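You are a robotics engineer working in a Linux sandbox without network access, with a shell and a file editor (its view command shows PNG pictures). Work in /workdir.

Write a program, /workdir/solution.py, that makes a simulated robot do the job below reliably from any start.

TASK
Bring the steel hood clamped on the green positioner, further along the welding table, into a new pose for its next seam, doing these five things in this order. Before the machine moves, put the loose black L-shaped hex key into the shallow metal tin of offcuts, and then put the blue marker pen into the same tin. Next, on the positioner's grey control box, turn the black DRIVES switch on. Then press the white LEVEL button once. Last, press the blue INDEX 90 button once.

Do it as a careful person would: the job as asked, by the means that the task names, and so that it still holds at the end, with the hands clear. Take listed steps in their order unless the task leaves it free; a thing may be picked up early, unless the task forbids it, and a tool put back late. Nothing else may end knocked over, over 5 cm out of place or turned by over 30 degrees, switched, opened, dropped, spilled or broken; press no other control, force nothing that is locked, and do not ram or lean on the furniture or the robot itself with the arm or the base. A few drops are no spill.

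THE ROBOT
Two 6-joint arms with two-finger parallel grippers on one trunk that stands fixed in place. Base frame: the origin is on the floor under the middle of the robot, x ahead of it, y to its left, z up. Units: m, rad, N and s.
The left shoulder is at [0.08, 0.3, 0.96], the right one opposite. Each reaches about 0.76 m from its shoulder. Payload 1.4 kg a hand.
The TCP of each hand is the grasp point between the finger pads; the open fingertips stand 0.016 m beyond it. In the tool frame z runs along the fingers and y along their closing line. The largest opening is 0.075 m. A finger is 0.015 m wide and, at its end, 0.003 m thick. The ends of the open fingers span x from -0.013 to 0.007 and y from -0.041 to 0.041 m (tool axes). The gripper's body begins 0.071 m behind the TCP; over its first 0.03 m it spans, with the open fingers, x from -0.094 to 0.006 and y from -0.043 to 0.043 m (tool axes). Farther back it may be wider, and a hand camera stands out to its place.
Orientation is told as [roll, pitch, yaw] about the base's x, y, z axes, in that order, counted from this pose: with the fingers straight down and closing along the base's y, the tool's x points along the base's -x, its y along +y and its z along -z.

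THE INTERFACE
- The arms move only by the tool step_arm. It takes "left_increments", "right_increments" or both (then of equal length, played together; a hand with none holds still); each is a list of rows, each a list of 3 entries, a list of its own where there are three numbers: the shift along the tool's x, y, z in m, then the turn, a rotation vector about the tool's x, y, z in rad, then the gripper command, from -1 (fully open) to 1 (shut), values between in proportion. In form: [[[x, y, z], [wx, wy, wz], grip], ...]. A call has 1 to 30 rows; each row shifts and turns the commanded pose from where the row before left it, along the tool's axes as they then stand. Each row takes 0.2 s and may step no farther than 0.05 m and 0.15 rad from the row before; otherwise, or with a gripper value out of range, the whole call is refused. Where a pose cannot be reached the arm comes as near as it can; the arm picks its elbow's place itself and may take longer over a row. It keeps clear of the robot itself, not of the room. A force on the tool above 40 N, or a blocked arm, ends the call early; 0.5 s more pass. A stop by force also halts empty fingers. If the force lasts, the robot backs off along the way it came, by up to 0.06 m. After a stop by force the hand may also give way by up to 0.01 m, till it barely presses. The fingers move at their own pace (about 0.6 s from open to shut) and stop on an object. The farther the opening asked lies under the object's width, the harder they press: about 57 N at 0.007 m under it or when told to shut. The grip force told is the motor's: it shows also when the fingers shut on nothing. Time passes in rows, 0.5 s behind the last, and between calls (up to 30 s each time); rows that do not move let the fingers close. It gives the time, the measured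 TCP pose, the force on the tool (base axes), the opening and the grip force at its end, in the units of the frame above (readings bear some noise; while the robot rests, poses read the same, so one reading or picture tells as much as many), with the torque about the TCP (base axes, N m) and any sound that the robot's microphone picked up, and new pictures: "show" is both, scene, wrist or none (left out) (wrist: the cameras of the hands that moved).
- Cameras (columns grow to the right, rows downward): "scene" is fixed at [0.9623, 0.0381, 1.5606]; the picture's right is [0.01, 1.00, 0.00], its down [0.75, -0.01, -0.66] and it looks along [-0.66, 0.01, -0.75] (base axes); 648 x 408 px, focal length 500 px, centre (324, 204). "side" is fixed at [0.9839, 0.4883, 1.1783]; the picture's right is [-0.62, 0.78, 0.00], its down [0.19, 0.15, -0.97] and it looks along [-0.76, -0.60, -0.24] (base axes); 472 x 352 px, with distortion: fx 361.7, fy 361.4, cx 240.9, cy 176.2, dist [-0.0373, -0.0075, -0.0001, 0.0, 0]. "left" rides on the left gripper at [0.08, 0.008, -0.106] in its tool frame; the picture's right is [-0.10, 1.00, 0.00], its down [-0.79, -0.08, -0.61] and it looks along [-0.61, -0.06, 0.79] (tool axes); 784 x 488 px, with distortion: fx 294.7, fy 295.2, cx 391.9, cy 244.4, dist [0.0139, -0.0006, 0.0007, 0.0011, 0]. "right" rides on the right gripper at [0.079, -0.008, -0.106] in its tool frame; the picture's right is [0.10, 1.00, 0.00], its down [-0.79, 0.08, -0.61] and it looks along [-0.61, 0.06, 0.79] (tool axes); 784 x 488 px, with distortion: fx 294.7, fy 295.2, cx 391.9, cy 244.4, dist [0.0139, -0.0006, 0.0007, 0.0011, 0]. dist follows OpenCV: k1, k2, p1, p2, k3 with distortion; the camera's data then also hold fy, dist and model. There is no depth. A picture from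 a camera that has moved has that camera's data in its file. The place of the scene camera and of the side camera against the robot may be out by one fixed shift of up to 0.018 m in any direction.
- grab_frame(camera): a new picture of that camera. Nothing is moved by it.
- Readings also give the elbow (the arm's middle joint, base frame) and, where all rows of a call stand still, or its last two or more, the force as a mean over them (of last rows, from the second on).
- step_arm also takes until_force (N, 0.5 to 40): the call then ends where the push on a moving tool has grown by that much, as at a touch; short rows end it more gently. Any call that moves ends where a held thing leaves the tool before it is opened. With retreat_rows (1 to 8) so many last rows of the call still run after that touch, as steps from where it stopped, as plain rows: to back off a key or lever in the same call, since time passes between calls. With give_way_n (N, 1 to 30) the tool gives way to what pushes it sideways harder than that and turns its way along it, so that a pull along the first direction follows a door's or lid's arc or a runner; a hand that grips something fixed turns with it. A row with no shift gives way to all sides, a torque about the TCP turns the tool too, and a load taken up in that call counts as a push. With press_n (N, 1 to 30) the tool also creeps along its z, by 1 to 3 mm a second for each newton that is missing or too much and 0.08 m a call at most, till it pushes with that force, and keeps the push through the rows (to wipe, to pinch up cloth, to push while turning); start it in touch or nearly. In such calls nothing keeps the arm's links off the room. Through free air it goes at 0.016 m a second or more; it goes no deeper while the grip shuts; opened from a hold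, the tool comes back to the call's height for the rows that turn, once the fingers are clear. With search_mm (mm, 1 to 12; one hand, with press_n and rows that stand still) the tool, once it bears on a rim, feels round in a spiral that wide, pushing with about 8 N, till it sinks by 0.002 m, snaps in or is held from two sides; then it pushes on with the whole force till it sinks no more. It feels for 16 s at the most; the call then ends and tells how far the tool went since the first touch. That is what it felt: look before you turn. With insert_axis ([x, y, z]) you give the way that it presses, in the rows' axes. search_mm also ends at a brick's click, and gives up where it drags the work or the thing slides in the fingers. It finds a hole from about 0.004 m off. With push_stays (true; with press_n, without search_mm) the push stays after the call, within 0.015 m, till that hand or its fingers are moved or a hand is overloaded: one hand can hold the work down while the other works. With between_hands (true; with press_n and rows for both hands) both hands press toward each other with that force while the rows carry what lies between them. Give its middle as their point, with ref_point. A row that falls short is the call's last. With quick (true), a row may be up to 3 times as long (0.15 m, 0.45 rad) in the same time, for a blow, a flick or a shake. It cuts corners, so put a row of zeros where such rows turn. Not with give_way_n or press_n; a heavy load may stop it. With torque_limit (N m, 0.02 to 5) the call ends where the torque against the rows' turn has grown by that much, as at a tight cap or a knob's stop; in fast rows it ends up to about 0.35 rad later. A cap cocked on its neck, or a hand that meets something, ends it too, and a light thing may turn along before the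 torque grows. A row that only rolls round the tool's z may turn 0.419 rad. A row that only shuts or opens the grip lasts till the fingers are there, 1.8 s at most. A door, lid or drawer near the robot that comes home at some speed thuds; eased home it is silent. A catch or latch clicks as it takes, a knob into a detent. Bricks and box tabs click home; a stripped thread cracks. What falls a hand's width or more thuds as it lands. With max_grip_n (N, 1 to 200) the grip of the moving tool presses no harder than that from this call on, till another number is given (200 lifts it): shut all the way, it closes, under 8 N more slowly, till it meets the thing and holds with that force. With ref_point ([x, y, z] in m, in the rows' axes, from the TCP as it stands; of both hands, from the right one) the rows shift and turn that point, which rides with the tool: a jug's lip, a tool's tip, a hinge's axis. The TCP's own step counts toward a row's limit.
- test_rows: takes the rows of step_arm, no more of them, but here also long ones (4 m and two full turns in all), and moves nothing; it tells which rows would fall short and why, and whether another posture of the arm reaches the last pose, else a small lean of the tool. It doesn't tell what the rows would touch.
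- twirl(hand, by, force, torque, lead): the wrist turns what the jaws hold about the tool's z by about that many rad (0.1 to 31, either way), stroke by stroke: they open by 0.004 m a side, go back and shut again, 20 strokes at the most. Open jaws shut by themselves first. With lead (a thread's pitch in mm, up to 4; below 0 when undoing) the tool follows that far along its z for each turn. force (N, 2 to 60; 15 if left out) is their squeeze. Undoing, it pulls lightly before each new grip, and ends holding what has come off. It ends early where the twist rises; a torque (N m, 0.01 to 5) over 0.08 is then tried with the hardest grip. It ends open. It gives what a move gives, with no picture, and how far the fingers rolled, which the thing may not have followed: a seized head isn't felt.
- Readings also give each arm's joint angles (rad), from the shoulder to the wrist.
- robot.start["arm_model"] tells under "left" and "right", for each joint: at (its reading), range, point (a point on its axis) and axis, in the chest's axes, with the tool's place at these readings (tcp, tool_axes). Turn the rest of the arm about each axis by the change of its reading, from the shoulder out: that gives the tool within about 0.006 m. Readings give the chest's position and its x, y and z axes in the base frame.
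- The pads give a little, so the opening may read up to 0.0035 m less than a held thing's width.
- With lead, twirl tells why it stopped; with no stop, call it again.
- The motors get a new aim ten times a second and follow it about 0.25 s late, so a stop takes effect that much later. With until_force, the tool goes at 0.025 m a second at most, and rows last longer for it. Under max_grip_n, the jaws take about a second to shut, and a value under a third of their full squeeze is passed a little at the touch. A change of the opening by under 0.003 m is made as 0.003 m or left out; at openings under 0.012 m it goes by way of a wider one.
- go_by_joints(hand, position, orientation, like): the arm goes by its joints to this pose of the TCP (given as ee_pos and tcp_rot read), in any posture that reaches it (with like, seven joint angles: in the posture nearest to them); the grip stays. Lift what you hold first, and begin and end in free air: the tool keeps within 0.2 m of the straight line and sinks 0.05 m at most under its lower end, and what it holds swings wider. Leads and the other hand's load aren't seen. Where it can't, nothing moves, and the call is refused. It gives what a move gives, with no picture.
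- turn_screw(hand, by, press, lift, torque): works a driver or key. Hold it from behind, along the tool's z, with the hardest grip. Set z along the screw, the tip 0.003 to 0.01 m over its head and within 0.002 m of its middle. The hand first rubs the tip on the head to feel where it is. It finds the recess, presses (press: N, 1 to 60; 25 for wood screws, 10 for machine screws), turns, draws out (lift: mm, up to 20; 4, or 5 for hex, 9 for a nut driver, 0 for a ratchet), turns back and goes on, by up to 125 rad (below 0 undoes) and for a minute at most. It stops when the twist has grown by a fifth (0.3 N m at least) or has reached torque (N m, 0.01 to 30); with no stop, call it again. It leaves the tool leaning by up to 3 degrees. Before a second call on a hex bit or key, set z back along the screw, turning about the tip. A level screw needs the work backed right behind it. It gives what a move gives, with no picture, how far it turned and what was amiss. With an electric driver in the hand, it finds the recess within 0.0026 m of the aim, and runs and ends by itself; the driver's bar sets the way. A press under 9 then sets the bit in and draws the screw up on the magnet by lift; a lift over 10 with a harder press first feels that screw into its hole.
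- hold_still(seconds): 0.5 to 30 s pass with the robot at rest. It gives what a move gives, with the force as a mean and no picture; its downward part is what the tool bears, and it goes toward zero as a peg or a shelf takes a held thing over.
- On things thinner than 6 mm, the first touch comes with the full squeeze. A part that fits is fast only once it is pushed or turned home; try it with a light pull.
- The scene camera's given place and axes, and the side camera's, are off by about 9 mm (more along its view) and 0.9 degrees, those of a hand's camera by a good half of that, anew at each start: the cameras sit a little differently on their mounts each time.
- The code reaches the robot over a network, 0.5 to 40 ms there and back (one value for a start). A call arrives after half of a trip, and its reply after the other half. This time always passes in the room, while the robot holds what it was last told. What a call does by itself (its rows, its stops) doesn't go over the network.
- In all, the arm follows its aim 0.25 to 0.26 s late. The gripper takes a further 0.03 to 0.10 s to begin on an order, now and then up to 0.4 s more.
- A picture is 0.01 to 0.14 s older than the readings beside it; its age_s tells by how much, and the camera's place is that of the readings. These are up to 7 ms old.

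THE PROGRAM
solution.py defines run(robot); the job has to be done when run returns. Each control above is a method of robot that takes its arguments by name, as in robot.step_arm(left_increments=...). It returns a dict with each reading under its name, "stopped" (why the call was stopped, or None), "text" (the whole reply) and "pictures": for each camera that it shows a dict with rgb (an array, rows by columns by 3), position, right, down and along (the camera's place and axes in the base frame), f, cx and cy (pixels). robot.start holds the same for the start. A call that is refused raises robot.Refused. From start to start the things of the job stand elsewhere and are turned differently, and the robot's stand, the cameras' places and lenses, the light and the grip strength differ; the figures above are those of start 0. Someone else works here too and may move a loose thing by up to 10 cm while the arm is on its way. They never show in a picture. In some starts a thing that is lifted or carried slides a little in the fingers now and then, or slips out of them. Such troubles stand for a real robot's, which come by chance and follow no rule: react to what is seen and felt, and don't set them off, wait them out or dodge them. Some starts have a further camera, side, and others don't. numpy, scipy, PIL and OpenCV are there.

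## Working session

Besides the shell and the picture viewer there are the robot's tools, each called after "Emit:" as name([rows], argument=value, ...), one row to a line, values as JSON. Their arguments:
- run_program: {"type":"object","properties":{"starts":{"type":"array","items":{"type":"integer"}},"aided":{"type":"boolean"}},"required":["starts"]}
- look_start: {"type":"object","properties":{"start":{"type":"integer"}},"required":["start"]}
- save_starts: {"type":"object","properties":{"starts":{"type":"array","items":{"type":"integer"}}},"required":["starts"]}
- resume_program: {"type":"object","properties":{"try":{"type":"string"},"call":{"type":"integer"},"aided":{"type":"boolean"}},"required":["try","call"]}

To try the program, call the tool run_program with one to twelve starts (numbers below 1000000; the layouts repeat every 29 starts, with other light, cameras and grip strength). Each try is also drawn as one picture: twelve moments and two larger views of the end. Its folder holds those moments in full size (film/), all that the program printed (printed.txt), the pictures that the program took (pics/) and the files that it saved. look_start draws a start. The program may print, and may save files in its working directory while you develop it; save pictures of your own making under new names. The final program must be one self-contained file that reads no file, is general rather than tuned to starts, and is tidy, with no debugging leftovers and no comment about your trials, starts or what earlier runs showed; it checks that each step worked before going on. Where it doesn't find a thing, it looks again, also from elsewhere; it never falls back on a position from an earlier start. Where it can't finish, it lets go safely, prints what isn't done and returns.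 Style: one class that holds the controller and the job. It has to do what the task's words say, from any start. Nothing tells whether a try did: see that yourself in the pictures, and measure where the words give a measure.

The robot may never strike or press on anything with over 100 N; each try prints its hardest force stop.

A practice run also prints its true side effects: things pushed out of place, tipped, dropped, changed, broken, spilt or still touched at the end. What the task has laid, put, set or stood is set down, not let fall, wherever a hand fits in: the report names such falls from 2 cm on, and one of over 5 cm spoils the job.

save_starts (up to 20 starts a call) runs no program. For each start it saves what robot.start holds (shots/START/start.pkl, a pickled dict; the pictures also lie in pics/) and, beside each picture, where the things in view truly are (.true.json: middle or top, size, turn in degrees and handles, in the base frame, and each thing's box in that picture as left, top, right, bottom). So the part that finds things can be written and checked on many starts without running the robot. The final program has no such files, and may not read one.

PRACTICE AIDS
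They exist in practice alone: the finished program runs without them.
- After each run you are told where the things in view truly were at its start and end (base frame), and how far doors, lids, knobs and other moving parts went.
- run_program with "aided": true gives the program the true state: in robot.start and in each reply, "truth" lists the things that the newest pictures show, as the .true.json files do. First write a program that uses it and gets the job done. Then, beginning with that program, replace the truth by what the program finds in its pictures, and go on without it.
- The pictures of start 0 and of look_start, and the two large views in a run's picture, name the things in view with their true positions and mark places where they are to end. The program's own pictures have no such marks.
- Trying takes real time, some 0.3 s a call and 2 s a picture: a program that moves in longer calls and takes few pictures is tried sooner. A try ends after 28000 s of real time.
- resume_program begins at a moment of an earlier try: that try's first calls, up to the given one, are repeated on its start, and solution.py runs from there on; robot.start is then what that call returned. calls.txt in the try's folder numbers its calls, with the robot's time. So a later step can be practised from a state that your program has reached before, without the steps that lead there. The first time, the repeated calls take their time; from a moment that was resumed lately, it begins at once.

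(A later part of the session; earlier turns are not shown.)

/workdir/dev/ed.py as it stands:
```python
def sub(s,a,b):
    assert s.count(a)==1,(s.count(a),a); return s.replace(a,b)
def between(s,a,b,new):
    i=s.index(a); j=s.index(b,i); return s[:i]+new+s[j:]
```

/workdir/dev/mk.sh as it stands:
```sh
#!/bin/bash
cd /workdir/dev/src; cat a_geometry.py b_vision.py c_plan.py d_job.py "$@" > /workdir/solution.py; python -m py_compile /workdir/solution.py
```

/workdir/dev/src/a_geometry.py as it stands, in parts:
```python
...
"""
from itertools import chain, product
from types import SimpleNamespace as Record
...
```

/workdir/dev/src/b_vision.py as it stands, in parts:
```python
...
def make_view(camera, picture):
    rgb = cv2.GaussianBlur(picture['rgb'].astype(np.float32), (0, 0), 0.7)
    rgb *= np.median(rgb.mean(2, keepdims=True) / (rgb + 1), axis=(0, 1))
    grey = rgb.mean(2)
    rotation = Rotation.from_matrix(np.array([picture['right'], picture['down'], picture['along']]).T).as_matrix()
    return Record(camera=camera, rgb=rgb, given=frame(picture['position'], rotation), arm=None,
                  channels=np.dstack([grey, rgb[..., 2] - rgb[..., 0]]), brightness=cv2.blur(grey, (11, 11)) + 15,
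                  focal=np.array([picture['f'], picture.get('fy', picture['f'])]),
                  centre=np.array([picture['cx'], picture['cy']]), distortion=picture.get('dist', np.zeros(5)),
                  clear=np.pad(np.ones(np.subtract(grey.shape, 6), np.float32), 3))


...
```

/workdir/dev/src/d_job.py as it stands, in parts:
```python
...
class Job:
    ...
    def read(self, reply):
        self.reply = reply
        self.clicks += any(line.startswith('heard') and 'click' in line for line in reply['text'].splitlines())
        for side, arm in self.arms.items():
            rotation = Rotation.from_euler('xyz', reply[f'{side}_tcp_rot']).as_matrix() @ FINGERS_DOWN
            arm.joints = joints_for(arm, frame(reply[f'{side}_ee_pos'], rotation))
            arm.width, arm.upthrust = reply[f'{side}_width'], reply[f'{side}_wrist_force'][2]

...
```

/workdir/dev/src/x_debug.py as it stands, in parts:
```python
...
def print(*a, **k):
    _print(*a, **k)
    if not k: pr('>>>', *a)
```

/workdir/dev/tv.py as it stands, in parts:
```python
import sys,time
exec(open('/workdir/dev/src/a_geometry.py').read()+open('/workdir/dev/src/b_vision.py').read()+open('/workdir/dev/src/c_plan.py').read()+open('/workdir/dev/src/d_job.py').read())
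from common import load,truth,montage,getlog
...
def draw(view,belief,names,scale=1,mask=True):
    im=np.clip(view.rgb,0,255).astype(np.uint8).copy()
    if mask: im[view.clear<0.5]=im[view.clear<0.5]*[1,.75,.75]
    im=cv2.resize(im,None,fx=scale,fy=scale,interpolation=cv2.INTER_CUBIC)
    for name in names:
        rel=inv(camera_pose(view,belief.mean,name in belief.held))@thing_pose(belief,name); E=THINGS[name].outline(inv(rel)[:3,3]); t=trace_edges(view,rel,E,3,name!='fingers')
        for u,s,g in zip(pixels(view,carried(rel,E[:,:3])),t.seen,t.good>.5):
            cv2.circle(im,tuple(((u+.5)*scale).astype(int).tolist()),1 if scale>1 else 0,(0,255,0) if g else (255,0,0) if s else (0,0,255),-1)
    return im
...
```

```bash
cd /workdir; for d in runs/02[0-5]* runs/019*; do python - "$d" <<'E'
import sys,re
L=open(sys.argv[1]+'/trace.txt').read().split('\n') if __import__('os').path.exists(sys.argv[1]+'/trace.txt') else []
o=[];on=False
for l in L:
    if 'switch_on' in l: on=True;o.append('S'+l.split()[0])
    elif ' press ' in l: on=False
    elif on and 'heard' in l: o.append('c'+l.split()[1])
if o: print(sys.argv[1][5:],*o)
E
done
```

```text
020_start16 S139.7 c161.5 S163.8
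020_start18 S171.4 c202.2 S204.5
020_start19 S150.8 c179.2 S181.4
020_start20 S145.6 c177.1 S179.4
020_start21 S165.1 c190.6 S192.8
020_start22 S147.1 c176.4 S178.7
021_start23 S159.9 c185.5 S187.7
021_start24 S147.1 c172.1 S174.4
021_start25 S152.2 c184.6 S186.9
021_start26 S193.2 c214.9 S217.2
021_start27 S141.6 c159.3 S161.6
021_start28 S157.5 c180.7 S182.9
025_start100 S156.0 c176.1 S191.8
025_start101 S186.2 c211.8 S214.2
025_start102 S146.9 c187.2 S189.5
025_start103 S135.4 c156.7 S158.9
025_start104 S148.8 c169.4 S185.1
025_start105 S167.5 c197.9 S200.2
019_start10 S148.5 c175.8 S178.0
019_start11 S144.8 c164.4 S166.7
019_start12 S153.3 c188.7 S191.1
019_start13 S173.5 c204.8 S207.1
019_start14 S177.9 c203.0 S205.4
019_start15 S150.3 c196.5 S198.8
```

```bash
cd /workdir; dev/mk.sh; python - <<'E'
import ast,re,collections
src=open('/workdir/solution.py').read()
t=ast.parse(src)
words=collections.Counter(re.findall(r'[A-Za-z_]\w*',src))
defs=set()
for n in ast.walk(t):
    if isinstance(n,(ast.FunctionDef,ast.ClassDef)): defs.add(n.name)
    if isinstance(n,ast.Name) and isinstance(n.ctx,ast.Store): defs.add(n.id)
    if isinstance(n,ast.alias): defs.add(n.asname or n.name)
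    if isinstance(n,ast.keyword) and n.arg: defs.add(n.arg)
    if isinstance(n,ast.arg): defs.add(n.arg)
print([d for d in defs if words[d]==1])
# unused locals/args
for f in ast.walk(t):
    if isinstance(f,ast.FunctionDef):
        st={n.id for n in ast.walk(f) if isinstance(n,ast.Name) and isinstance(n.ctx,ast.Store)}|{a.arg for a in f.args.args}
        ld={n.id for n in ast.walk(f) if isinstance(n,ast.Name) and isinstance(n.ctx,ast.Load)}
        u=st-ld-{'_','self'}
        if u: print(f.name,u)
print(max(map(len,src.split('\n'))),src.count('\n'))
for w in ('rgb','\.rgb','picked_at','attempts','lifted','upthrust'): print(w,len(re.findall(w,src)))
E
grep -n "open(\|pickle\|truth\|print(" solution.py
```

```text
['seconds', 'chain', '__init__', 'fx', 'interpolation']
fingers_outline {'eye'}
120 1120
rgb 10
\.rgb 0
picked_at 3
attempts 3
lifted 6
upthrust 3
1093:                print(f'Setback: {setback}.')
1116:        print(f"Not done: {'; '.join(undone)}." if undone else 'All five steps are done.')<stdin>:21: SyntaxWarning: invalid escape sequence '\.'
```

```bash
cd /workdir/dev; python - <<'E'
from ed import *
p='src/a_geometry.py'; s=open(p).read()
s=sub(s,'from itertools import chain, product','from itertools import product'); open(p,'w').write(s)
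p='src/b_vision.py'; s=open(p).read()
s=sub(s,"camera=camera, rgb=rgb, given","camera=camera, given"); open(p,'w').write(s)
p='tv.py'; s=open(p).read()
s=s.replace("im=np.clip(view.rgb,0,255).astype(np.uint8).copy()","im=np.dstack([np.clip(view.channels[...,0],0,255).astype(np.uint8)]*3)"); open(p,'w').write(s)
E
./mk.sh; cd ..; grep -n -B3 -A2 "^# -----" solution.py | cut -c1-130; tail -c 200 solution.py | cat -A | tail -5
```

```text
15-X, Y, Z = np.eye(3)
16-SIDES = ('left', 'right')
17-
18:# ---------------------------------------------------------------------------------------------------- frames
19-
20-
--
57-    return points @ np.swapaxes(poses[..., :3, :3], -1, -2) + poses[..., None, :3, 3]
58-
59-
60:# ---------------------------------------------------------------------------------------------------- the arms
61-
62-HINGES = np.array([Z, Y, Y, Y, Z, X])
--
144-    return finger, finger * [1, -1, 1], body, camera
145-
146-
147:# ---------------------------------------------------------------------------------------------------- outlines
148-# An outline is a table of edge samples as seen from an eye point: position, tangent, colour channel, part number.
149-# The channel rises toward tangent x line of sight, which is to the left of the tangent when seen from above.
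--
265-    'fingers': Record(outline=fingers_outline),
266-}
267-
268:# ---------------------------------------------------------------------------------------------------- pictures
269-
270-
--
363-    return [frame([*(corner + peak * thing.pitch), level], thing.attitudes[which[tuple(peak)]]) for peak in peaks]
364-
365-
366:# ---------------------------------------------------------------------------------------------------- the belief
367-# The state holds six joint offsets and a camera mount error for each arm, a pose error for each fixed camera and a
368-# pose change for each thing. A thing's pose is relative to the base, or to the tool while a hand holds it.
--
465-    return without(view, *(carried(to_camera, part) for part in (left[:30], left[25:], right[:30], right[25:], body)))
466-
467-
468:# ---------------------------------------------------------------------------------------------------- planning
469-
470-# Middle x and y, half sizes and top of the box, its row of buttons, the switch and the stop button (panel frame).
--
613-    return arms[which], poses[stance, :3, :3]
614-
615-
616:# ---------------------------------------------------------------------------------------------------- the job
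617-
618-TRANSIT_FLOOR = 0.848
        print(f"Not done: {'; '.join(undone)}." if undone else 'All five steps are done.')$
$
$
def run(robot):$
    Job(robot).run()$
```

Emit:
run_program(starts=[200,201,202,203,204,205,206,207,208,209,210,211])

```text
start 200: the program ran to its end; ended at 262 s after 157 calls; force stops 0; side effects: none; picture: runs/026_start200/film.png
truly, at the start (base frame, m): hex key middle [0.386, -0.189, 0.802], turned -99.0 degrees; offcut tin middle [0.391, 0.047, 0.822], turned -43.0 degrees; marker pen middle [0.361, 0.218, 0.809], turned 80.0 degrees; drives switch middle [0.676, 0.014, 0.875], turned to 0.0 degrees (shut 0.0, open 90.0); LEVEL button middle [0.596, 0.023, 0.871], slid to -0.0 (shut 0.0, open 0.004); INDEX 90 button middle [0.596, -0.07, 0.871], slid to -0.0 (shut 0.0, open 0.004); TURN button middle [0.596, -0.207, 0.871], slid to -0.0 (shut 0.0, open 0.004); pliers middle [0.602, 0.383, 0.808], turned 12.0 degrees; steel offcut middle [0.382, 0.08, 0.807], turned -52.0 degrees; TILT - button middle [0.596, -0.163, 0.871], slid to -0.0 (shut 0.0, open 0.004); steel offcut middle [0.426, 0.047, 0.807], turned -19.0 degrees; steel offcut middle [0.356, 0.047, 0.807], turned -50.0 degrees; TILT + button middle [0.596, -0.116, 0.871], slid to -0.0 (shut 0.0, open 0.004); steel offcut middle [0.4, 0.014, 0.807], turned -62.0 degrees; red emergency stop button middle [0.687, -0.192, 0.893], slid to 0.0 (shut 0.0, open 0.008); WELD POS button middle [0.596, -0.023, 0.871], slid to -0.0 (shut 0.0, open 0.004)
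truly, at the end (base frame, m): hex key middle [0.389, 0.045, 0.81], turned 138.0 degrees; offcut tin middle [0.391, 0.047, 0.822], turned -43.0 degrees; marker pen middle [0.391, 0.045, 0.821], turned 107.0 degrees; drives switch middle [0.676, 0.014, 0.875], turned to 89.9 degrees (shut 0.0, open 90.0); LEVEL button middle [0.596, 0.023, 0.871], slid to -0.0 (shut 0.0, open 0.004); INDEX 90 button middle [0.596, -0.07, 0.871], slid to -0.0 (shut 0.0, open 0.004); pliers middle [0.602, 0.383, 0.808], turned 12.0 degrees; steel offcut middle [0.382, 0.08, 0.807], turned -52.0 degrees; TURN button middle [0.596, -0.207, 0.871], slid to -0.0 (shut 0.0, open 0.004); steel offcut middle [0.356, 0.047, 0.807], turned -50.0 degrees; TILT - button middle [0.596, -0.163, 0.871], slid to -0.0 (shut 0.0, open 0.004)
truly, parts that move: drives switch turns from 0 (shut) to 90 (open) degrees: 0 at the start, 0 to 89.9 on the way, 89.9 at the end; LEVEL button slides from 0 (shut) to 4 (open) mm: -0 at the start, -0 to 4 on the way, -0 at the end; INDEX 90 button slides from 0 (shut) to 4 (open) mm: -0 at the start, -0 to 4 on the way, -0 at the end; TURN button slides from 0 (shut) to 4 (open) mm: -0 at the start, -0 to -0 on the way, -0 at the end; TILT - button slides from 0 (shut) to 4 (open) mm: -0 at the start, -0 to -0 on the way, -0 at the end; TILT + button slides from 0 (shut) to 4 (open) mm: -0 at the start, -0 to -0 on the way, -0 at the end; red emergency stop button slides from 0 (shut) to 8 (open) mm: 0 at the start, 0 to 0 on the way, 0 at the end; WELD POS button slides from 0 (shut) to 4 (open) mm: -0 at the start, -0 to -0 on the way, -0 at the end
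Setback: the marker lies otherwise than planned for.
All five steps are done.

start 201: the program ran to its end; ended at 219 s after 144 calls; force stops 0; side effects: none; picture: runs/026_start201/film.png
truly, at the start (base frame, m): hex key middle [0.457, -0.292, 0.802], turned -70.0 degrees; offcut tin middle [0.425, -0.045, 0.822], turned -49.0 degrees; marker pen middle [0.488, 0.135, 0.809], turned -62.0 degrees; drives switch middle [0.676, -0.086, 0.875], turned to 0.0 degrees (shut 0.0, open 90.0); LEVEL button middle [0.596, -0.077, 0.871], slid to -0.0 (shut 0.0, open 0.004); INDEX 90 button middle [0.596, -0.17, 0.871], slid to -0.0 (shut 0.0, open 0.004); TURN button middle [0.596, -0.307, 0.871], slid to -0.0 (shut 0.0, open 0.004); TILT - button middle [0.596, -0.262, 0.871], slid to -0.0 (shut 0.0, open 0.004); pliers middle [0.602, 0.283, 0.808], turned 12.0 degrees; TILT + button middle [0.596, -0.216, 0.871], slid to -0.0 (shut 0.0, open 0.004); steel offcut middle [0.43, -0.079, 0.807], turned -69.0 degrees; WELD POS button middle [0.596, -0.123, 0.871], slid to -0.0 (shut 0.0, open 0.004); steel offcut middle [0.391, -0.041, 0.807], turned -56.0 degrees; steel offcut middle [0.459, -0.049, 0.807], turned -25.0 degrees; red emergency stop button middle [0.687, -0.292, 0.893], slid to 0.0 (shut 0.0, open 0.008); steel offcut middle [0.42, -0.011, 0.807], turned -59.0 degrees
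truly, at the end (base frame, m): hex key middle [0.425, -0.042, 0.807], turned -62.0 degrees; offcut tin middle [0.425, -0.045, 0.822], turned -49.0 degrees; marker pen middle [0.433, -0.044, 0.823], turned -80.0 degrees; drives switch middle [0.676, -0.086, 0.875], turned to 90.0 degrees (shut 0.0, open 90.0); LEVEL button middle [0.596, -0.077, 0.871], slid to -0.0 (shut 0.0, open 0.004); INDEX 90 button middle [0.596, -0.17, 0.871], slid to -0.0 (shut 0.0, open 0.004); TURN button middle [0.596, -0.307, 0.871], slid to -0.0 (shut 0.0, open 0.004); pliers middle [0.602, 0.283, 0.808], turned 12.0 degrees; TILT - button middle [0.596, -0.262, 0.871], slid to -0.0 (shut 0.0, open 0.004); TILT + button middle [0.596, -0.216, 0.871], slid to -0.0 (shut 0.0, open 0.004); steel offcut middle [0.43, -0.079, 0.807], turned -69.0 degrees
truly, parts that move: drives switch turns from 0 (shut) to 90 (open) degrees: 0 at the start, 0 to 90 on the way, 90 at the end; LEVEL button slides from 0 (shut) to 4 (open) mm: -0 at the start, -0 to 4 on the way, -0 at the end; INDEX 90 button slides from 0 (shut) to 4 (open) mm: -0 at the start, -0 to 4 on the way, -0 at the end; TURN button slides from 0 (shut) to 4 (open) mm: -0 at the start, -0 to -0 on the way, -0 at the end; TILT - button slides from 0 (shut) to 4 (open) mm: -0 at the start, -0 to -0 on the way, -0 at the end; TILT + button slides from 0 (shut) to 4 (open) mm: -0 at the start, -0 to -0 on the way, -0 at the end; WELD POS button slides from 0 (shut) to 4 (open) mm: -0 at the start, -0 to -0 on the way, -0 at the end; red emergency stop button slides from 0 (shut) to 8 (open) mm: 0 at the start, 0 to 0 on the way, 0 at the end
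All five steps are done.

start 202: the program ran to its end; ended at 237 s after 152 calls; force stops 0; side effects: none; picture: runs/026_start202/film.png
truly, at the start (base frame, m): hex key middle [0.396, -0.283, 0.802], turned -146.0 degrees; offcut tin middle [0.486, -0.022, 0.822], turned 71.0 degrees; marker pen middle [0.39, 0.184, 0.809], turned 149.0 degrees; drives switch middle [0.726, -0.086, 0.875], turned to 0.0 degrees (shut 0.0, open 90.0); LEVEL button middle [0.646, -0.077, 0.871], slid to -0.0 (shut 0.0, open 0.004); INDEX 90 button middle [0.646, -0.17, 0.871], slid to -0.0 (shut 0.0, open 0.004); TURN button middle [0.646, -0.307, 0.871], slid to -0.0 (shut 0.0, open 0.004); TILT - button middle [0.646, -0.262, 0.871], slid to -0.0 (shut 0.0, open 0.004); pliers middle [0.652, 0.283, 0.808], turned 12.0 degrees; TILT + button middle [0.646, -0.216, 0.871], slid to -0.0 (shut 0.0, open 0.004); steel offcut middle [0.459, -0.044, 0.807], turned 62.0 degrees; steel offcut middle [0.5, -0.054, 0.807], turned 64.0 degrees; WELD POS button middle [0.646, -0.123, 0.871], slid to -0.0 (shut 0.0, open 0.004); steel offcut middle [0.472, 0.01, 0.807], turned 95.0 degrees; steel offcut middle [0.513, 0.0, 0.807], turned 52.0 degrees; red emergency stop button middle [0.737, -0.292, 0.893], slid to 0.0 (shut 0.0, open 0.008)
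truly, at the end (base frame, m): hex key middle [0.486, -0.02, 0.812], turned -94.0 degrees; offcut tin middle [0.486, -0.022, 0.822], turned 71.0 degrees; marker pen middle [0.485, -0.025, 0.824], turned 102.0 degrees; drives switch middle [0.726, -0.086, 0.875], turned to 89.6 degrees (shut 0.0, open 90.0); LEVEL button middle [0.646, -0.077, 0.871], slid to -0.0 (shut 0.0, open 0.004); INDEX 90 button middle [0.646, -0.17, 0.871], slid to -0.0 (shut 0.0, open 0.004); TURN button middle [0.646, -0.307, 0.871], slid to -0.0 (shut 0.0, open 0.004); TILT - button middle [0.646, -0.262, 0.871], slid to -0.0 (shut 0.0, open 0.004)
truly, parts that move: drives switch turns from 0 (shut) to 90 (open) degrees: 0 at the start, 0 to 90 on the way, 89.6 at the end; LEVEL button slides from 0 (shut) to 4 (open) mm: -0 at the start, -0 to 4 on the way, -0 at the end; INDEX 90 button slides from 0 (shut) to 4 (open) mm: -0 at the start, -0 to 4 on the way, -0 at the end; TURN button slides from 0 (shut) to 4 (open) mm: -0 at the start, -0 to -0 on the way, -0 at the end; TILT - button slides from 0 (shut) to 4 (open) mm: -0 at the start, -0 to -0 on the way, -0 at the end; TILT + button slides from 0 (shut) to 4 (open) mm: -0 at the start, -0 to -0 on the way, -0 at the end; WELD POS button slides from 0 (shut) to 4 (open) mm: -0 at the start, -0 to -0 on the way, -0 at the end; red emergency stop button slides from 0 (shut) to 8 (open) mm: 0 at the start, 0 to 0 on the way, 0 at the end
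All five steps are done.

start 203: the program ran to its end; ended at 274 s after 156 calls; force stops 0; side effects: none; picture: runs/026_start203/film.png
truly, at the start (base frame, m): hex key middle [0.342, -0.185, 0.802], turned -116.0 degrees; offcut tin middle [0.333, 0.056, 0.822], turned -3.0 degrees; marker pen middle [0.439, 0.252, 0.809], turned -3.0 degrees; drives switch middle [0.676, 0.014, 0.875], turned to 0.0 degrees (shut 0.0, open 90.0); LEVEL button middle [0.596, 0.023, 0.871], slid to -0.0 (shut 0.0, open 0.004); INDEX 90 button middle [0.596, -0.07, 0.871], slid to -0.0 (shut 0.0, open 0.004); TURN button middle [0.596, -0.207, 0.871], slid to -0.0 (shut 0.0, open 0.004); pliers middle [0.602, 0.383, 0.808], turned 12.0 degrees; steel offcut middle [0.36, 0.078, 0.807], turned 21.0 degrees; TILT - button middle [0.596, -0.163, 0.871], slid to -0.0 (shut 0.0, open 0.004); steel offcut middle [0.305, 0.076, 0.807], turned -12.0 degrees; TILT + button middle [0.596, -0.116, 0.871], slid to -0.0 (shut 0.0, open 0.004); steel offcut middle [0.361, 0.036, 0.807], turned -23.0 degrees; steel offcut middle [0.306, 0.034, 0.807], turned -10.0 degrees; red emergency stop button middle [0.687, -0.192, 0.893], slid to 0.0 (shut 0.0, open 0.008); WELD POS button middle [0.596, -0.023, 0.871], slid to -0.0 (shut 0.0, open 0.004)
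truly, at the end (base frame, m): hex key middle [0.333, 0.055, 0.81], turned 175.0 degrees; offcut tin middle [0.333, 0.056, 0.822], turned -3.0 degrees; marker pen middle [0.338, 0.05, 0.821], turned 27.0 degrees; drives switch middle [0.676, 0.014, 0.875], turned to 90.0 degrees (shut 0.0, open 90.0); LEVEL button middle [0.596, 0.023, 0.871], slid to -0.0 (shut 0.0, open 0.004); INDEX 90 button middle [0.596, -0.07, 0.871], slid to -0.0 (shut 0.0, open 0.004); pliers middle [0.602, 0.383, 0.808], turned 12.0 degrees; steel offcut middle [0.305, 0.076, 0.807], turned -12.0 degrees; steel offcut middle [0.36, 0.078, 0.807], turned 21.0 degrees; TURN button middle [0.596, -0.207, 0.871], slid to -0.0 (shut 0.0, open 0.004); steel offcut middle [0.306, 0.034, 0.807], turned -10.0 degrees; steel offcut middle [0.361, 0.036, 0.807], turned -23.0 degrees; TILT - button middle [0.596, -0.163, 0.871], slid to -0.0 (shut 0.0, open 0.004)
truly, parts that move: drives switch turns from 0 (shut) to 90 (open) degrees: 0 at the start, 0 to 90 on the way, 90 at the end; LEVEL button slides from 0 (shut) to 4 (open) mm: -0 at the start, -0 to 4 on the way, -0 at the end; INDEX 90 button slides from 0 (shut) to 4 (open) mm: -0 at the start, -0 to 4 on the way, -0 at the end; TURN button slides from 0 (shut) to 4 (open) mm: -0 at the start, -0 to -0 on the way, -0 at the end; TILT - button slides from 0 (shut) to 4 (open) mm: -0 at the start, -0 to -0 on the way, -0 at the end; TILT + button slides from 0 (shut) to 4 (open) mm: -0 at the start, -0 to -0 on the way, -0 at the end; red emergency stop button slides from 0 (shut) to 8 (open) mm: 0 at the start, 0 to 0 on the way, 0 at the end; WELD POS button slides from 0 (shut) to 4 (open) mm: -0 at the start, -0 to -0 on the way, -0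 at the end
All five steps are done.

start 204: the program ran to its end; ended at 257 s after 155 calls; force stops 0; side effects: none; picture: runs/026_start204/film.png
truly, at the start (base frame, m): hex key middle [0.47, -0.211, 0.802], turned 138.0 degrees; offcut tin middle [0.326, 0.066, 0.822], turned -118.0 degrees; marker pen middle [0.472, 0.18, 0.809], turned -72.0 degrees; drives switch middle [0.676, -0.036, 0.875], turned to 0.0 degrees (shut 0.0, open 90.0); LEVEL button middle [0.596, -0.027, 0.871], slid to -0.0 (shut 0.0, open 0.004); INDEX 90 button middle [0.596, -0.12, 0.871], slid to -0.0 (shut 0.0, open 0.004); TURN button middle [0.596, -0.257, 0.871], slid to -0.0 (shut 0.0, open 0.004); pliers middle [0.602, 0.333, 0.808], turned 12.0 degrees; TILT - button middle [0.596, -0.213, 0.871], slid to -0.0 (shut 0.0, open 0.004); steel offcut middle [0.318, 0.1, 0.807], turned -125.0 degrees; steel offcut middle [0.356, 0.083, 0.807], turned -128.0 degrees; TILT + button middle [0.596, -0.166, 0.871], slid to -0.0 (shut 0.0, open 0.004); steel offcut middle [0.296, 0.049, 0.807], turned -138.0 degrees; red emergency stop button middle [0.687, -0.242, 0.893], slid to 0.0 (shut 0.0, open 0.008); WELD POS button middle [0.596, -0.073, 0.871], slid to -0.0 (shut 0.0, open 0.004); wire brush middle [0.7, 0.45, 0.82], turned 3.0 degrees
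truly, at the end (base frame, m): hex key middle [0.324, 0.067, 0.81], turned -114.0 degrees; offcut tin middle [0.326, 0.066, 0.822], turned -118.0 degrees; marker pen middle [0.324, 0.062, 0.822], turned -89.0 degrees; drives switch middle [0.676, -0.036, 0.875], turned to 90.0 degrees (shut 0.0, open 90.0); LEVEL button middle [0.596, -0.027, 0.871], slid to -0.0 (shut 0.0, open 0.004); INDEX 90 button middle [0.596, -0.12, 0.871], slid to -0.0 (shut 0.0, open 0.004); steel offcut middle [0.318, 0.1, 0.807], turned -125.0 degrees; pliers middle [0.602, 0.333, 0.808], turned 12.0 degrees; steel offcut middle [0.356, 0.083, 0.807], turned -128.0 degrees; TURN button middle [0.596, -0.257, 0.871], slid to -0.0 (shut 0.0, open 0.004); steel offcut middle [0.296, 0.049, 0.807], turned -138.0 degrees; TILT - button middle [0.596, -0.213, 0.871], slid to -0.0 (shut 0.0, open 0.004); steel offcut middle [0.335, 0.032, 0.807], turned -94.0 degrees
truly, parts that move: drives switch turns from 0 (shut) to 90 (open) degrees: 0 at the start, 0 to 90 on the way, 90 at the end; LEVEL button slides from 0 (shut) to 4 (open) mm: -0 at the start, -0 to 4 on the way, -0 at the end; INDEX 90 button slides from 0 (shut) to 4 (open) mm: -0 at the start, -0 to 4 on the way, -0 at the end; TURN button slides from 0 (shut) to 4 (open) mm: -0 at the start, -0 to -0 on the way, -0 at the end; TILT - button slides from 0 (shut) to 4 (open) mm: -0 at the start, -0 to -0 on the way, -0 at the end; TILT + button slides from 0 (shut) to 4 (open) mm: -0 at the start, -0 to -0 on the way, -0 at the end; red emergency stop button slides from 0 (shut) to 8 (open) mm: 0 at the start, 0 to 0 on the way, 0 at the end; WELD POS button slides from 0 (shut) to 4 (open) mm: -0 at the start, -0 to -0 on the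 way, -0 at the end
All five steps are done.

start 205: the program ran to its end; ended at 236 s after 157 calls; force stops 0; side effects: none; picture: runs/026_start205/film.png
truly, at the start (base frame, m): hex key middle [0.504, -0.14, 0.802], turned -102.0 degrees; offcut tin middle [0.349, 0.032, 0.822], turned 35.0 degrees; marker pen middle [0.517, 0.142, 0.809], turned 177.0 degrees; drives switch middle [0.676, -0.036, 0.875], turned to 0.0 degrees (shut 0.0, open 90.0); LEVEL button middle [0.596, -0.027, 0.871], slid to -0.0 (shut 0.0, open 0.004); INDEX 90 button middle [0.596, -0.12, 0.871], slid to -0.0 (shut 0.0, open 0.004); TURN button middle [0.596, -0.257, 0.871], slid to -0.0 (shut 0.0, open 0.004); pliers middle [0.602, 0.333, 0.808], turned 12.0 degrees; TILT - button middle [0.596, -0.213, 0.871], slid to -0.0 (shut 0.0, open 0.004); TILT + button middle [0.596, -0.166, 0.871], slid to -0.0 (shut 0.0, open 0.004); steel offcut middle [0.357, 0.066, 0.807], turned 59.0 degrees; steel offcut middle [0.384, 0.034, 0.807], turned 16.0 degrees; red emergency stop button middle [0.687, -0.242, 0.893], slid to 0.0 (shut 0.0, open 0.008); steel offcut middle [0.314, 0.03, 0.807], turned 26.0 degrees; WELD POS button middle [0.596, -0.073, 0.871], slid to -0.0 (shut 0.0, open 0.004); steel offcut middle [0.341, -0.002, 0.807], turned 28.0 degrees
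truly, at the end (base frame, m): hex key middle [0.352, 0.031, 0.812], turned -130.0 degrees; offcut tin middle [0.349, 0.032, 0.822], turned 35.0 degrees; marker pen middle [0.349, 0.032, 0.823], turned -175.0 degrees; drives switch middle [0.676, -0.036, 0.875], turned to 90.0 degrees (shut 0.0, open 90.0); LEVEL button middle [0.596, -0.027, 0.871], slid to -0.0 (shut 0.0, open 0.004); INDEX 90 button middle [0.596, -0.12, 0.871], slid to -0.0 (shut 0.0, open 0.004); TURN button middle [0.596, -0.257, 0.871], slid to -0.0 (shut 0.0, open 0.004); TILT - button middle [0.596, -0.213, 0.871], slid to -0.0 (shut 0.0, open 0.004); pliers middle [0.602, 0.333, 0.808], turned 12.0 degrees; TILT + button middle [0.596, -0.166, 0.871], slid to -0.0 (shut 0.0, open 0.004); steel offcut middle [0.357, 0.066, 0.807], turned 59.0 degrees
truly, parts that move: drives switch turns from 0 (shut) to 90 (open) degrees: 0 at the start, 0 to 90 on the way, 90 at the end; LEVEL button slides from 0 (shut) to 4 (open) mm: -0 at the start, -0 to 4 on the way, -0 at the end; INDEX 90 button slides from 0 (shut) to 4 (open) mm: -0 at the start, -0 to 4 on the way, -0 at the end; TURN button slides from 0 (shut) to 4 (open) mm: -0 at the start, -0 to -0 on the way, -0 at the end; TILT - button slides from 0 (shut) to 4 (open) mm: -0 at the start, -0 to -0 on the way, -0 at the end; TILT + button slides from 0 (shut) to 4 (open) mm: -0 at the start, -0 to -0 on the way, -0 at the end; red emergency stop button slides from 0 (shut) to 8 (open) mm: 0 at the start, 0 to 0 on the way, 0 at the end; WELD POS button slides from 0 (shut) to 4 (open) mm: -0 at the start, -0 to -0 on the way, -0 at the end
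All five steps are done.

start 206: the program ran to its end; ended at 318 s after 194 calls; force stops 0; side effects: none; picture: runs/026_start206/film.png
truly, at the start (base frame, m): hex key middle [0.272, -0.115, 0.802], turned -34.0 degrees; offcut tin middle [0.484, 0.041, 0.822], turned -120.0 degrees; marker pen middle [0.33, 0.276, 0.809], turned 97.0 degrees; drives switch middle [0.676, -0.036, 0.875], turned to 0.0 degrees (shut 0.0, open 90.0); LEVEL button middle [0.596, -0.027, 0.871], slid to -0.0 (shut 0.0, open 0.004); INDEX 90 button middle [0.596, -0.12, 0.871], slid to -0.0 (shut 0.0, open 0.004); TURN button middle [0.596, -0.257, 0.871], slid to -0.0 (shut 0.0, open 0.004); pliers middle [0.602, 0.333, 0.808], turned 12.0 degrees; TILT - button middle [0.596, -0.213, 0.871], slid to -0.0 (shut 0.0, open 0.004); TILT + button middle [0.596, -0.166, 0.871], slid to -0.0 (shut 0.0, open 0.004); steel offcut middle [0.477, 0.075, 0.807], turned -127.0 degrees; steel offcut middle [0.515, 0.057, 0.807], turned -130.0 degrees; steel offcut middle [0.453, 0.025, 0.807], turned -140.0 degrees; red emergency stop button middle [0.687, -0.242, 0.893], slid to 0.0 (shut 0.0, open 0.008); WELD POS button middle [0.596, -0.073, 0.871], slid to -0.0 (shut 0.0, open 0.004); steel offcut middle [0.491, 0.007, 0.807], turned -96.0 degrees
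truly, at the end (base frame, m): hex key middle [0.482, 0.039, 0.812], turned 40.0 degrees; offcut tin middle [0.484, 0.041, 0.822], turned -120.0 degrees; marker pen middle [0.484, 0.036, 0.823], turned 91.0 degrees; drives switch middle [0.676, -0.036, 0.875], turned to 90.0 degrees (shut 0.0, open 90.0); LEVEL button middle [0.596, -0.027, 0.871], slid to -0.0 (shut 0.0, open 0.004); INDEX 90 button middle [0.596, -0.12, 0.871], slid to -0.0 (shut 0.0, open 0.004); TURN button middle [0.596, -0.257, 0.871], slid to -0.0 (shut 0.0, open 0.004); pliers middle [0.602, 0.333, 0.808], turned 12.0 degrees; TILT - button middle [0.596, -0.213, 0.871], slid to -0.0 (shut 0.0, open 0.004); TILT + button middle [0.596, -0.166, 0.871], slid to -0.0 (shut 0.0, open 0.004)
truly, parts that move: drives switch turns from 0 (shut) to 90 (open) degrees: 0 at the start, 0 to 90 on the way, 90 at the end; LEVEL button slides from 0 (shut) to 4 (open) mm: -0 at the start, -0 to 4 on the way, -0 at the end; INDEX 90 button slides from 0 (shut) to 4 (open) mm: -0 at the start, -0 to 4 on the way, -0 at the end; TURN button slides from 0 (shut) to 4 (open) mm: -0 at the start, -0 to -0 on the way, -0 at the end; TILT - button slides from 0 (shut) to 4 (open) mm: -0 at the start, -0 to -0 on the way, -0 at the end; TILT + button slides from 0 (shut) to 4 (open) mm: -0 at the start, -0 to -0 on the way, -0 at the end; red emergency stop button slides from 0 (shut) to 8 (open) mm: 0 at the start, 0 to 0 on the way, 0 at the end; WELD POS button slides from 0 (shut) to 4 (open) mm: -0 at the start, -0 to -0 on the way, -0 at the end
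All five steps are done.

start 207: the program ran to its end; ended at 244 s after 161 calls; force stops 0; side effects: none; picture: runs/026_start207/film.png
truly, at the start (base frame, m): hex key middle [0.33, -0.271, 0.802], turned 144.0 degrees; offcut tin middle [0.469, -0.042, 0.822], turned 79.0 degrees; marker pen middle [0.328, 0.089, 0.809], turned -30.0 degrees; drives switch middle [0.676, -0.086, 0.875], turned to 0.0 degrees (shut 0.0, open 90.0); LEVEL button middle [0.596, -0.077, 0.871], slid to -0.0 (shut 0.0, open 0.004); INDEX 90 button middle [0.596, -0.17, 0.871], slid to -0.0 (shut 0.0, open 0.004); TURN button middle [0.596, -0.307, 0.871], slid to -0.0 (shut 0.0, open 0.004); TILT - button middle [0.596, -0.262, 0.871], slid to -0.0 (shut 0.0, open 0.004); pliers middle [0.602, 0.283, 0.808], turned 12.0 degrees; TILT + button middle [0.596, -0.216, 0.871], slid to -0.0 (shut 0.0, open 0.004); steel offcut middle [0.445, -0.067, 0.807], turned 69.0 degrees; steel offcut middle [0.487, -0.072, 0.807], turned 72.0 degrees; WELD POS button middle [0.596, -0.123, 0.871], slid to -0.0 (shut 0.0, open 0.004); red emergency stop button middle [0.687, -0.292, 0.893], slid to 0.0 (shut 0.0, open 0.008); steel offcut middle [0.451, -0.012, 0.807], turned 103.0 degrees; steel offcut middle [0.493, -0.017, 0.807], turned 59.0 degrees
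truly, at the end (base frame, m): hex key middle [0.467, -0.041, 0.812], turned -86.0 degrees; offcut tin middle [0.469, -0.042, 0.822], turned 79.0 degrees; marker pen middle [0.475, -0.042, 0.822], turned 48.0 degrees; drives switch middle [0.676, -0.086, 0.875], turned to 90.0 degrees (shut 0.0, open 90.0); LEVEL button middle [0.596, -0.077, 0.871], slid to -0.0 (shut 0.0, open 0.004); INDEX 90 button middle [0.596, -0.17, 0.871], slid to -0.0 (shut 0.0, open 0.004); TURN button middle [0.596, -0.307, 0.871], slid to -0.0 (shut 0.0, open 0.004); TILT - button middle [0.596, -0.262, 0.871], slid to -0.0 (shut 0.0, open 0.004); pliers middle [0.602, 0.283, 0.808], turned 12.0 degrees; TILT + button middle [0.596, -0.216, 0.871], slid to -0.0 (shut 0.0, open 0.004)
truly, parts that move: drives switch turns from 0 (shut) to 90 (open) degrees: 0 at the start, 0 to 90 on the way, 90 at the end; LEVEL button slides from 0 (shut) to 4 (open) mm: -0 at the start, -0 to 4 on the way, -0 at the end; INDEX 90 button slides from 0 (shut) to 4 (open) mm: -0 at the start, -0 to 4 on the way, -0 at the end; TURN button slides from 0 (shut) to 4 (open) mm: -0 at the start, -0 to -0 on the way, -0 at the end; TILT - button slides from 0 (shut) to 4 (open) mm: -0 at the start, -0 to -0 on the way, -0 at the end; TILT + button slides from 0 (shut) to 4 (open) mm: -0 at the start, -0 to -0 on the way, -0 at the end; WELD POS button slides from 0 (shut) to 4 (open) mm: -0 at the start, -0 to -0 on the way, -0 at the end; red emergency stop button slides from 0 (shut) to 8 (open) mm: 0 at the start, 0 to 0 on the way, 0 at the end
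All five steps are done.

start 208: the program ran to its end; ended at 298 s after 182 calls; force stops 0; side effects: none; picture: runs/026_start208/film.png
truly, at the start (base frame, m): hex key middle [0.538, 0.02, 0.802], turned -39.0 degrees; offcut tin middle [0.348, 0.183, 0.822], turned -4.0 degrees; marker pen middle [0.408, 0.293, 0.809], turned 165.0 degrees; drives switch middle [0.726, 0.114, 0.875], turned to 0.0 degrees (shut 0.0, open 90.0); LEVEL button middle [0.646, 0.123, 0.871], slid to -0.0 (shut 0.0, open 0.004); INDEX 90 button middle [0.646, 0.03, 0.871], slid to -0.0 (shut 0.0, open 0.004); steel offcut middle [0.375, 0.205, 0.807], turned 20.0 degrees; steel offcut middle [0.32, 0.203, 0.807], turned -13.0 degrees; steel offcut middle [0.376, 0.163, 0.807], turned -23.0 degrees; steel offcut middle [0.321, 0.161, 0.807], turned -11.0 degrees; pliers middle [0.652, 0.483, 0.808], turned 12.0 degrees; TURN button middle [0.646, -0.107, 0.871], slid to -0.0 (shut 0.0, open 0.004); WELD POS button middle [0.646, 0.077, 0.871], slid to -0.0 (shut 0.0, open 0.004); TILT - button middle [0.646, -0.063, 0.871], slid to -0.0 (shut 0.0, open 0.004); TILT + button middle [0.646, -0.016, 0.871], slid to -0.0 (shut 0.0, open 0.004); red emergency stop button middle [0.737, -0.092, 0.893], slid to 0.0 (shut 0.0, open 0.008)
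truly, at the end (base frame, m): hex key middle [0.344, 0.186, 0.809], turned -31.0 degrees; offcut tin middle [0.348, 0.183, 0.822], turned -4.0 degrees; marker pen middle [0.349, 0.184, 0.822], turned 146.0 degrees; drives switch middle [0.726, 0.114, 0.875], turned to 90.0 degrees (shut 0.0, open 90.0); LEVEL button middle [0.646, 0.123, 0.871], slid to -0.0 (shut 0.0, open 0.004); INDEX 90 button middle [0.646, 0.03, 0.871], slid to -0.0 (shut 0.0, open 0.004); steel offcut middle [0.32, 0.203, 0.807], turned -13.0 degrees; steel offcut middle [0.375, 0.205, 0.807], turned 20.0 degrees; pliers middle [0.652, 0.483, 0.808], turned 12.0 degrees
truly, parts that move: drives switch turns from 0 (shut) to 90 (open) degrees: 0 at the start, 0 to 90 on the way, 90 at the end; LEVEL button slides from 0 (shut) to 4 (open) mm: -0 at the start, -0 to 4 on the way, -0 at the end; INDEX 90 button slides from 0 (shut) to 4 (open) mm: -0 at the start, -0 to 4 on the way, -0 at the end; TURN button slides from 0 (shut) to 4 (open) mm: -0 at the start, -0 to -0 on the way, -0 at the end; WELD POS button slides from 0 (shut) to 4 (open) mm: -0 at the start, -0 to -0 on the way, -0 at the end; TILT - button slides from 0 (shut) to 4 (open) mm: -0 at the start, -0 to -0 on the way, -0 at the end; TILT + button slides from 0 (shut) to 4 (open) mm: -0 at the start, -0 to -0 on the way, -0 at the end; red emergency stop button slides from 0 (shut) to 8 (open) mm: 0 at the start, 0 to 0 on the way, 0 at the end
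All five steps are done.

start 209: the program ran to its end; ended at 259 s after 164 calls; force stops 0; side effects: none; picture: runs/026_start209/film.png
truly, at the start (base frame, m): hex key middle [0.552, -0.236, 0.802], turned -82.0 degrees; offcut tin middle [0.515, -0.045, 0.822], turned 42.0 degrees; marker pen middle [0.476, 0.276, 0.809], turned -132.0 degrees; drives switch middle [0.726, -0.086, 0.875], turned to 0.0 degrees (shut 0.0, open 90.0); LEVEL button middle [0.646, -0.077, 0.871], slid to -0.0 (shut 0.0, open 0.004); INDEX 90 button middle [0.646, -0.17, 0.871], slid to -0.0 (shut 0.0, open 0.004); TURN button middle [0.646, -0.307, 0.871], slid to -0.0 (shut 0.0, open 0.004); TILT - button middle [0.646, -0.262, 0.871], slid to -0.0 (shut 0.0, open 0.004); steel offcut middle [0.512, -0.079, 0.807], turned 35.0 degrees; TILT + button middle [0.646, -0.216, 0.871], slid to -0.0 (shut 0.0, open 0.004); pliers middle [0.652, 0.283, 0.808], turned 12.0 degrees; steel offcut middle [0.481, -0.051, 0.807], turned 33.0 degrees; WELD POS button middle [0.646, -0.123, 0.871], slid to -0.0 (shut 0.0, open 0.004); steel offcut middle [0.549, -0.039, 0.807], turned 23.0 degrees; steel offcut middle [0.518, -0.011, 0.807], turned 66.0 degrees; red emergency stop button middle [0.737, -0.292, 0.893], slid to 0.0 (shut 0.0, open 0.008)
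truly, at the end (base frame, m): hex key middle [0.507, -0.052, 0.81], turned -137.0 degrees; offcut tin middle [0.515, -0.045, 0.822], turned 43.0 degrees; marker pen middle [0.509, -0.043, 0.821], turned -109.0 degrees; drives switch middle [0.726, -0.086, 0.875], turned to 89.5 degrees (shut 0.0, open 90.0); LEVEL button middle [0.646, -0.077, 0.871], slid to -0.0 (shut 0.0, open 0.004); INDEX 90 button middle [0.646, -0.17, 0.871], slid to -0.0 (shut 0.0, open 0.004); TURN button middle [0.646, -0.307, 0.871], slid to -0.0 (shut 0.0, open 0.004); TILT - button middle [0.646, -0.262, 0.871], slid to -0.0 (shut 0.0, open 0.004); TILT + button middle [0.646, -0.216, 0.871], slid to -0.0 (shut 0.0, open 0.004)
truly, parts that move: drives switch turns from 0 (shut) to 90 (open) degrees: 0 at the start, 0 to 90 on the way, 89.5 at the end; LEVEL button slides from 0 (shut) to 4 (open) mm: -0 at the start, -0 to 4 on the way, -0 at the end; INDEX 90 button slides from 0 (shut) to 4 (open) mm: -0 at the start, -0 to 4 on the way, -0 at the end; TURN button slides from 0 (shut) to 4 (open) mm: -0 at the start, -0 to -0 on the way, -0 at the end; TILT - button slides from 0 (shut) to 4 (open) mm: -0 at the start, -0 to -0 on the way, -0 at the end; TILT + button slides from 0 (shut) to 4 (open) mm: -0 at the start, -0 to -0 on the way, -0 at the end; WELD POS button slides from 0 (shut) to 4 (open) mm: -0 at the start, -0 to -0 on the way, -0 at the end; red emergency stop button slides from 0 (shut) to 8 (open) mm: 0 at the start, 0 to 0 on the way, 0 at the end
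Setback: the right arm stopped early (stopped in row 7 (right hand): the held thing left the tool; the commanded pose is now the measured one).
Setback: the key is not in the fingers.
All five steps are done.

start 210: the program ran to its end; ended at 248 s after 157 calls; force stops 0; side effects: none; picture: runs/026_start210/film.png
truly, at the start (base frame, m): hex key middle [0.405, -0.094, 0.802], turned 125.0 degrees; offcut tin middle [0.323, 0.072, 0.822], turned 89.0 degrees; marker pen middle [0.516, 0.15, 0.809], turned 45.0 degrees; drives switch middle [0.676, -0.036, 0.875], turned to 0.0 degrees (shut 0.0, open 90.0); LEVEL button middle [0.596, -0.027, 0.871], slid to -0.0 (shut 0.0, open 0.004); INDEX 90 button middle [0.596, -0.12, 0.871], slid to -0.0 (shut 0.0, open 0.004); TURN button middle [0.596, -0.257, 0.871], slid to -0.0 (shut 0.0, open 0.004); pliers middle [0.602, 0.333, 0.808], turned 12.0 degrees; TILT - button middle [0.596, -0.213, 0.871], slid to -0.0 (shut 0.0, open 0.004); steel offcut middle [0.342, 0.101, 0.807], turned 69.0 degrees; steel offcut middle [0.3, 0.098, 0.807], turned 113.0 degrees; TILT + button middle [0.596, -0.166, 0.871], slid to -0.0 (shut 0.0, open 0.004); steel offcut middle [0.346, 0.046, 0.807], turned 82.0 degrees; steel offcut middle [0.304, 0.043, 0.807], turned 79.0 degrees; red emergency stop button middle [0.687, -0.242, 0.893], slid to 0.0 (shut 0.0, open 0.008); WELD POS button middle [0.596, -0.073, 0.871], slid to -0.0 (shut 0.0, open 0.004)
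truly, at the end (base frame, m): hex key middle [0.321, 0.068, 0.81], turned 87.0 degrees; offcut tin middle [0.323, 0.072, 0.822], turned 89.0 degrees; marker pen middle [0.32, 0.077, 0.823], turned 58.0 degrees; drives switch middle [0.676, -0.036, 0.875], turned to 89.9 degrees (shut 0.0, open 90.0); LEVEL button middle [0.596, -0.027, 0.871], slid to -0.0 (shut 0.0, open 0.004); INDEX 90 button middle [0.596, -0.12, 0.871], slid to -0.0 (shut 0.0, open 0.004); steel offcut middle [0.3, 0.098, 0.807], turned 113.0 degrees; TURN button middle [0.596, -0.257, 0.871], slid to -0.0 (shut 0.0, open 0.004); steel offcut middle [0.342, 0.101, 0.807], turned 69.0 degrees; pliers middle [0.602, 0.333, 0.808], turned 12.0 degrees; TILT - button middle [0.596, -0.213, 0.871], slid to -0.0 (shut 0.0, open 0.004); steel offcut middle [0.304, 0.043, 0.807], turned 79.0 degrees; TILT + button middle [0.596, -0.166, 0.871], slid to -0.0 (shut 0.0, open 0.004); steel offcut middle [0.346, 0.046, 0.807], turned 82.0 degrees
truly, parts that move: drives switch turns from 0 (shut) to 90 (open) degrees: 0 at the start, 0 to 89.9 on the way, 89.9 at the end; LEVEL button slides from 0 (shut) to 4 (open) mm: -0 at the start, -0 to 4 on the way, -0 at the end; INDEX 90 button slides from 0 (shut) to 4 (open) mm: -0 at the start, -0 to 4 on the way, -0 at the end; TURN button slides from 0 (shut) to 4 (open) mm: -0 at the start, -0 to -0 on the way, -0 at the end; TILT - button slides from 0 (shut) to 4 (open) mm: -0 at the start, -0 to -0 on the way, -0 at the end; TILT + button slides from 0 (shut) to 4 (open) mm: -0 at the start, -0 to -0 on the way, -0 at the end; red emergency stop button slides from 0 (shut) to 8 (open) mm: 0 at the start, 0 to 0 on the way, 0 at the end; WELD POS button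 slides from 0 (shut) to 4 (open) mm: -0 at the start, -0 to -0 on the way, -0 at the end
All five steps are done.

start 211: the program ran to its end; ended at 224 s after 145 calls; force stops 0; side effects: none; picture: runs/026_start211/film.png
truly, at the start (base frame, m): hex key middle [0.393, -0.255, 0.802], turned 1.0 degrees; offcut tin middle [0.444, -0.003, 0.822], turned 6.0 degrees; marker pen middle [0.343, 0.126, 0.809], turned 11.0 degrees; drives switch middle [0.676, -0.036, 0.875], turned to 0.0 degrees (shut 0.0, open 90.0); LEVEL button middle [0.596, -0.027, 0.871], slid to -0.0 (shut 0.0, open 0.004); INDEX 90 button middle [0.596, -0.12, 0.871], slid to -0.0 (shut 0.0, open 0.004); TURN button middle [0.596, -0.257, 0.871], slid to -0.0 (shut 0.0, open 0.004); pliers middle [0.602, 0.333, 0.808], turned 12.0 degrees; TILT - button middle [0.596, -0.213, 0.871], slid to -0.0 (shut 0.0, open 0.004); TILT + button middle [0.596, -0.166, 0.871], slid to -0.0 (shut 0.0, open 0.004); steel offcut middle [0.421, -0.029, 0.807], turned -1.0 degrees; red emergency stop button middle [0.687, -0.242, 0.893], slid to 0.0 (shut 0.0, open 0.008); steel offcut middle [0.467, 0.023, 0.807], turned 30.0 degrees; steel offcut middle [0.475, -0.018, 0.807], turned -13.0 degrees; steel offcut middle [0.413, 0.012, 0.807], turned -3.0 degrees; WELD POS button middle [0.596, -0.073, 0.871], slid to -0.0 (shut 0.0, open 0.004)
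truly, at the end (base frame, m): hex key middle [0.443, -0.003, 0.808], turned -8.0 degrees; offcut tin middle [0.444, -0.003, 0.822], turned 6.0 degrees; marker pen middle [0.449, -0.003, 0.824], turned -25.0 degrees; drives switch middle [0.676, -0.036, 0.875], turned to 90.0 degrees (shut 0.0, open 90.0); LEVEL button middle [0.596, -0.027, 0.871], slid to -0.0 (shut 0.0, open 0.004); INDEX 90 button middle [0.596, -0.12, 0.871], slid to -0.0 (shut 0.0, open 0.004); pliers middle [0.602, 0.333, 0.808], turned 12.0 degrees; TURN button middle [0.596, -0.257, 0.871], slid to -0.0 (shut 0.0, open 0.004); TILT - button middle [0.596, -0.213, 0.871], slid to -0.0 (shut 0.0, open 0.004); copper gas nozzle middle [0.618, 0.657, 0.817], turned -135.0 degrees
truly, parts that move: drives switch turns from 0 (shut) to 90 (open) degrees: 0 at the start, 0 to 90 on the way, 90 at the end; LEVEL button slides from 0 (shut) to 4 (open) mm: -0 at the start, -0 to 4 on the way, -0 at the end; INDEX 90 button slides from 0 (shut) to 4 (open) mm: -0 at the start, -0 to 4 on the way, -0 at the end; TURN button slides from 0 (shut) to 4 (open) mm: -0 at the start, -0 to -0 on the way, -0 at the end; TILT - button slides from 0 (shut) to 4 (open) mm: -0 at the start, -0 to -0 on the way, -0 at the end; TILT + button slides from 0 (shut) to 4 (open) mm: -0 at the start, -0 to -0 on the way, -0 at the end; red emergency stop button slides from 0 (shut) to 8 (open) mm: 0 at the start, 0 to 0 on the way, 0 at the end; WELD POS button slides from 0 (shut) to 4 (open) mm: -0 at the start, -0 to -0 on the way, -0 at the end
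All five steps are done.
```

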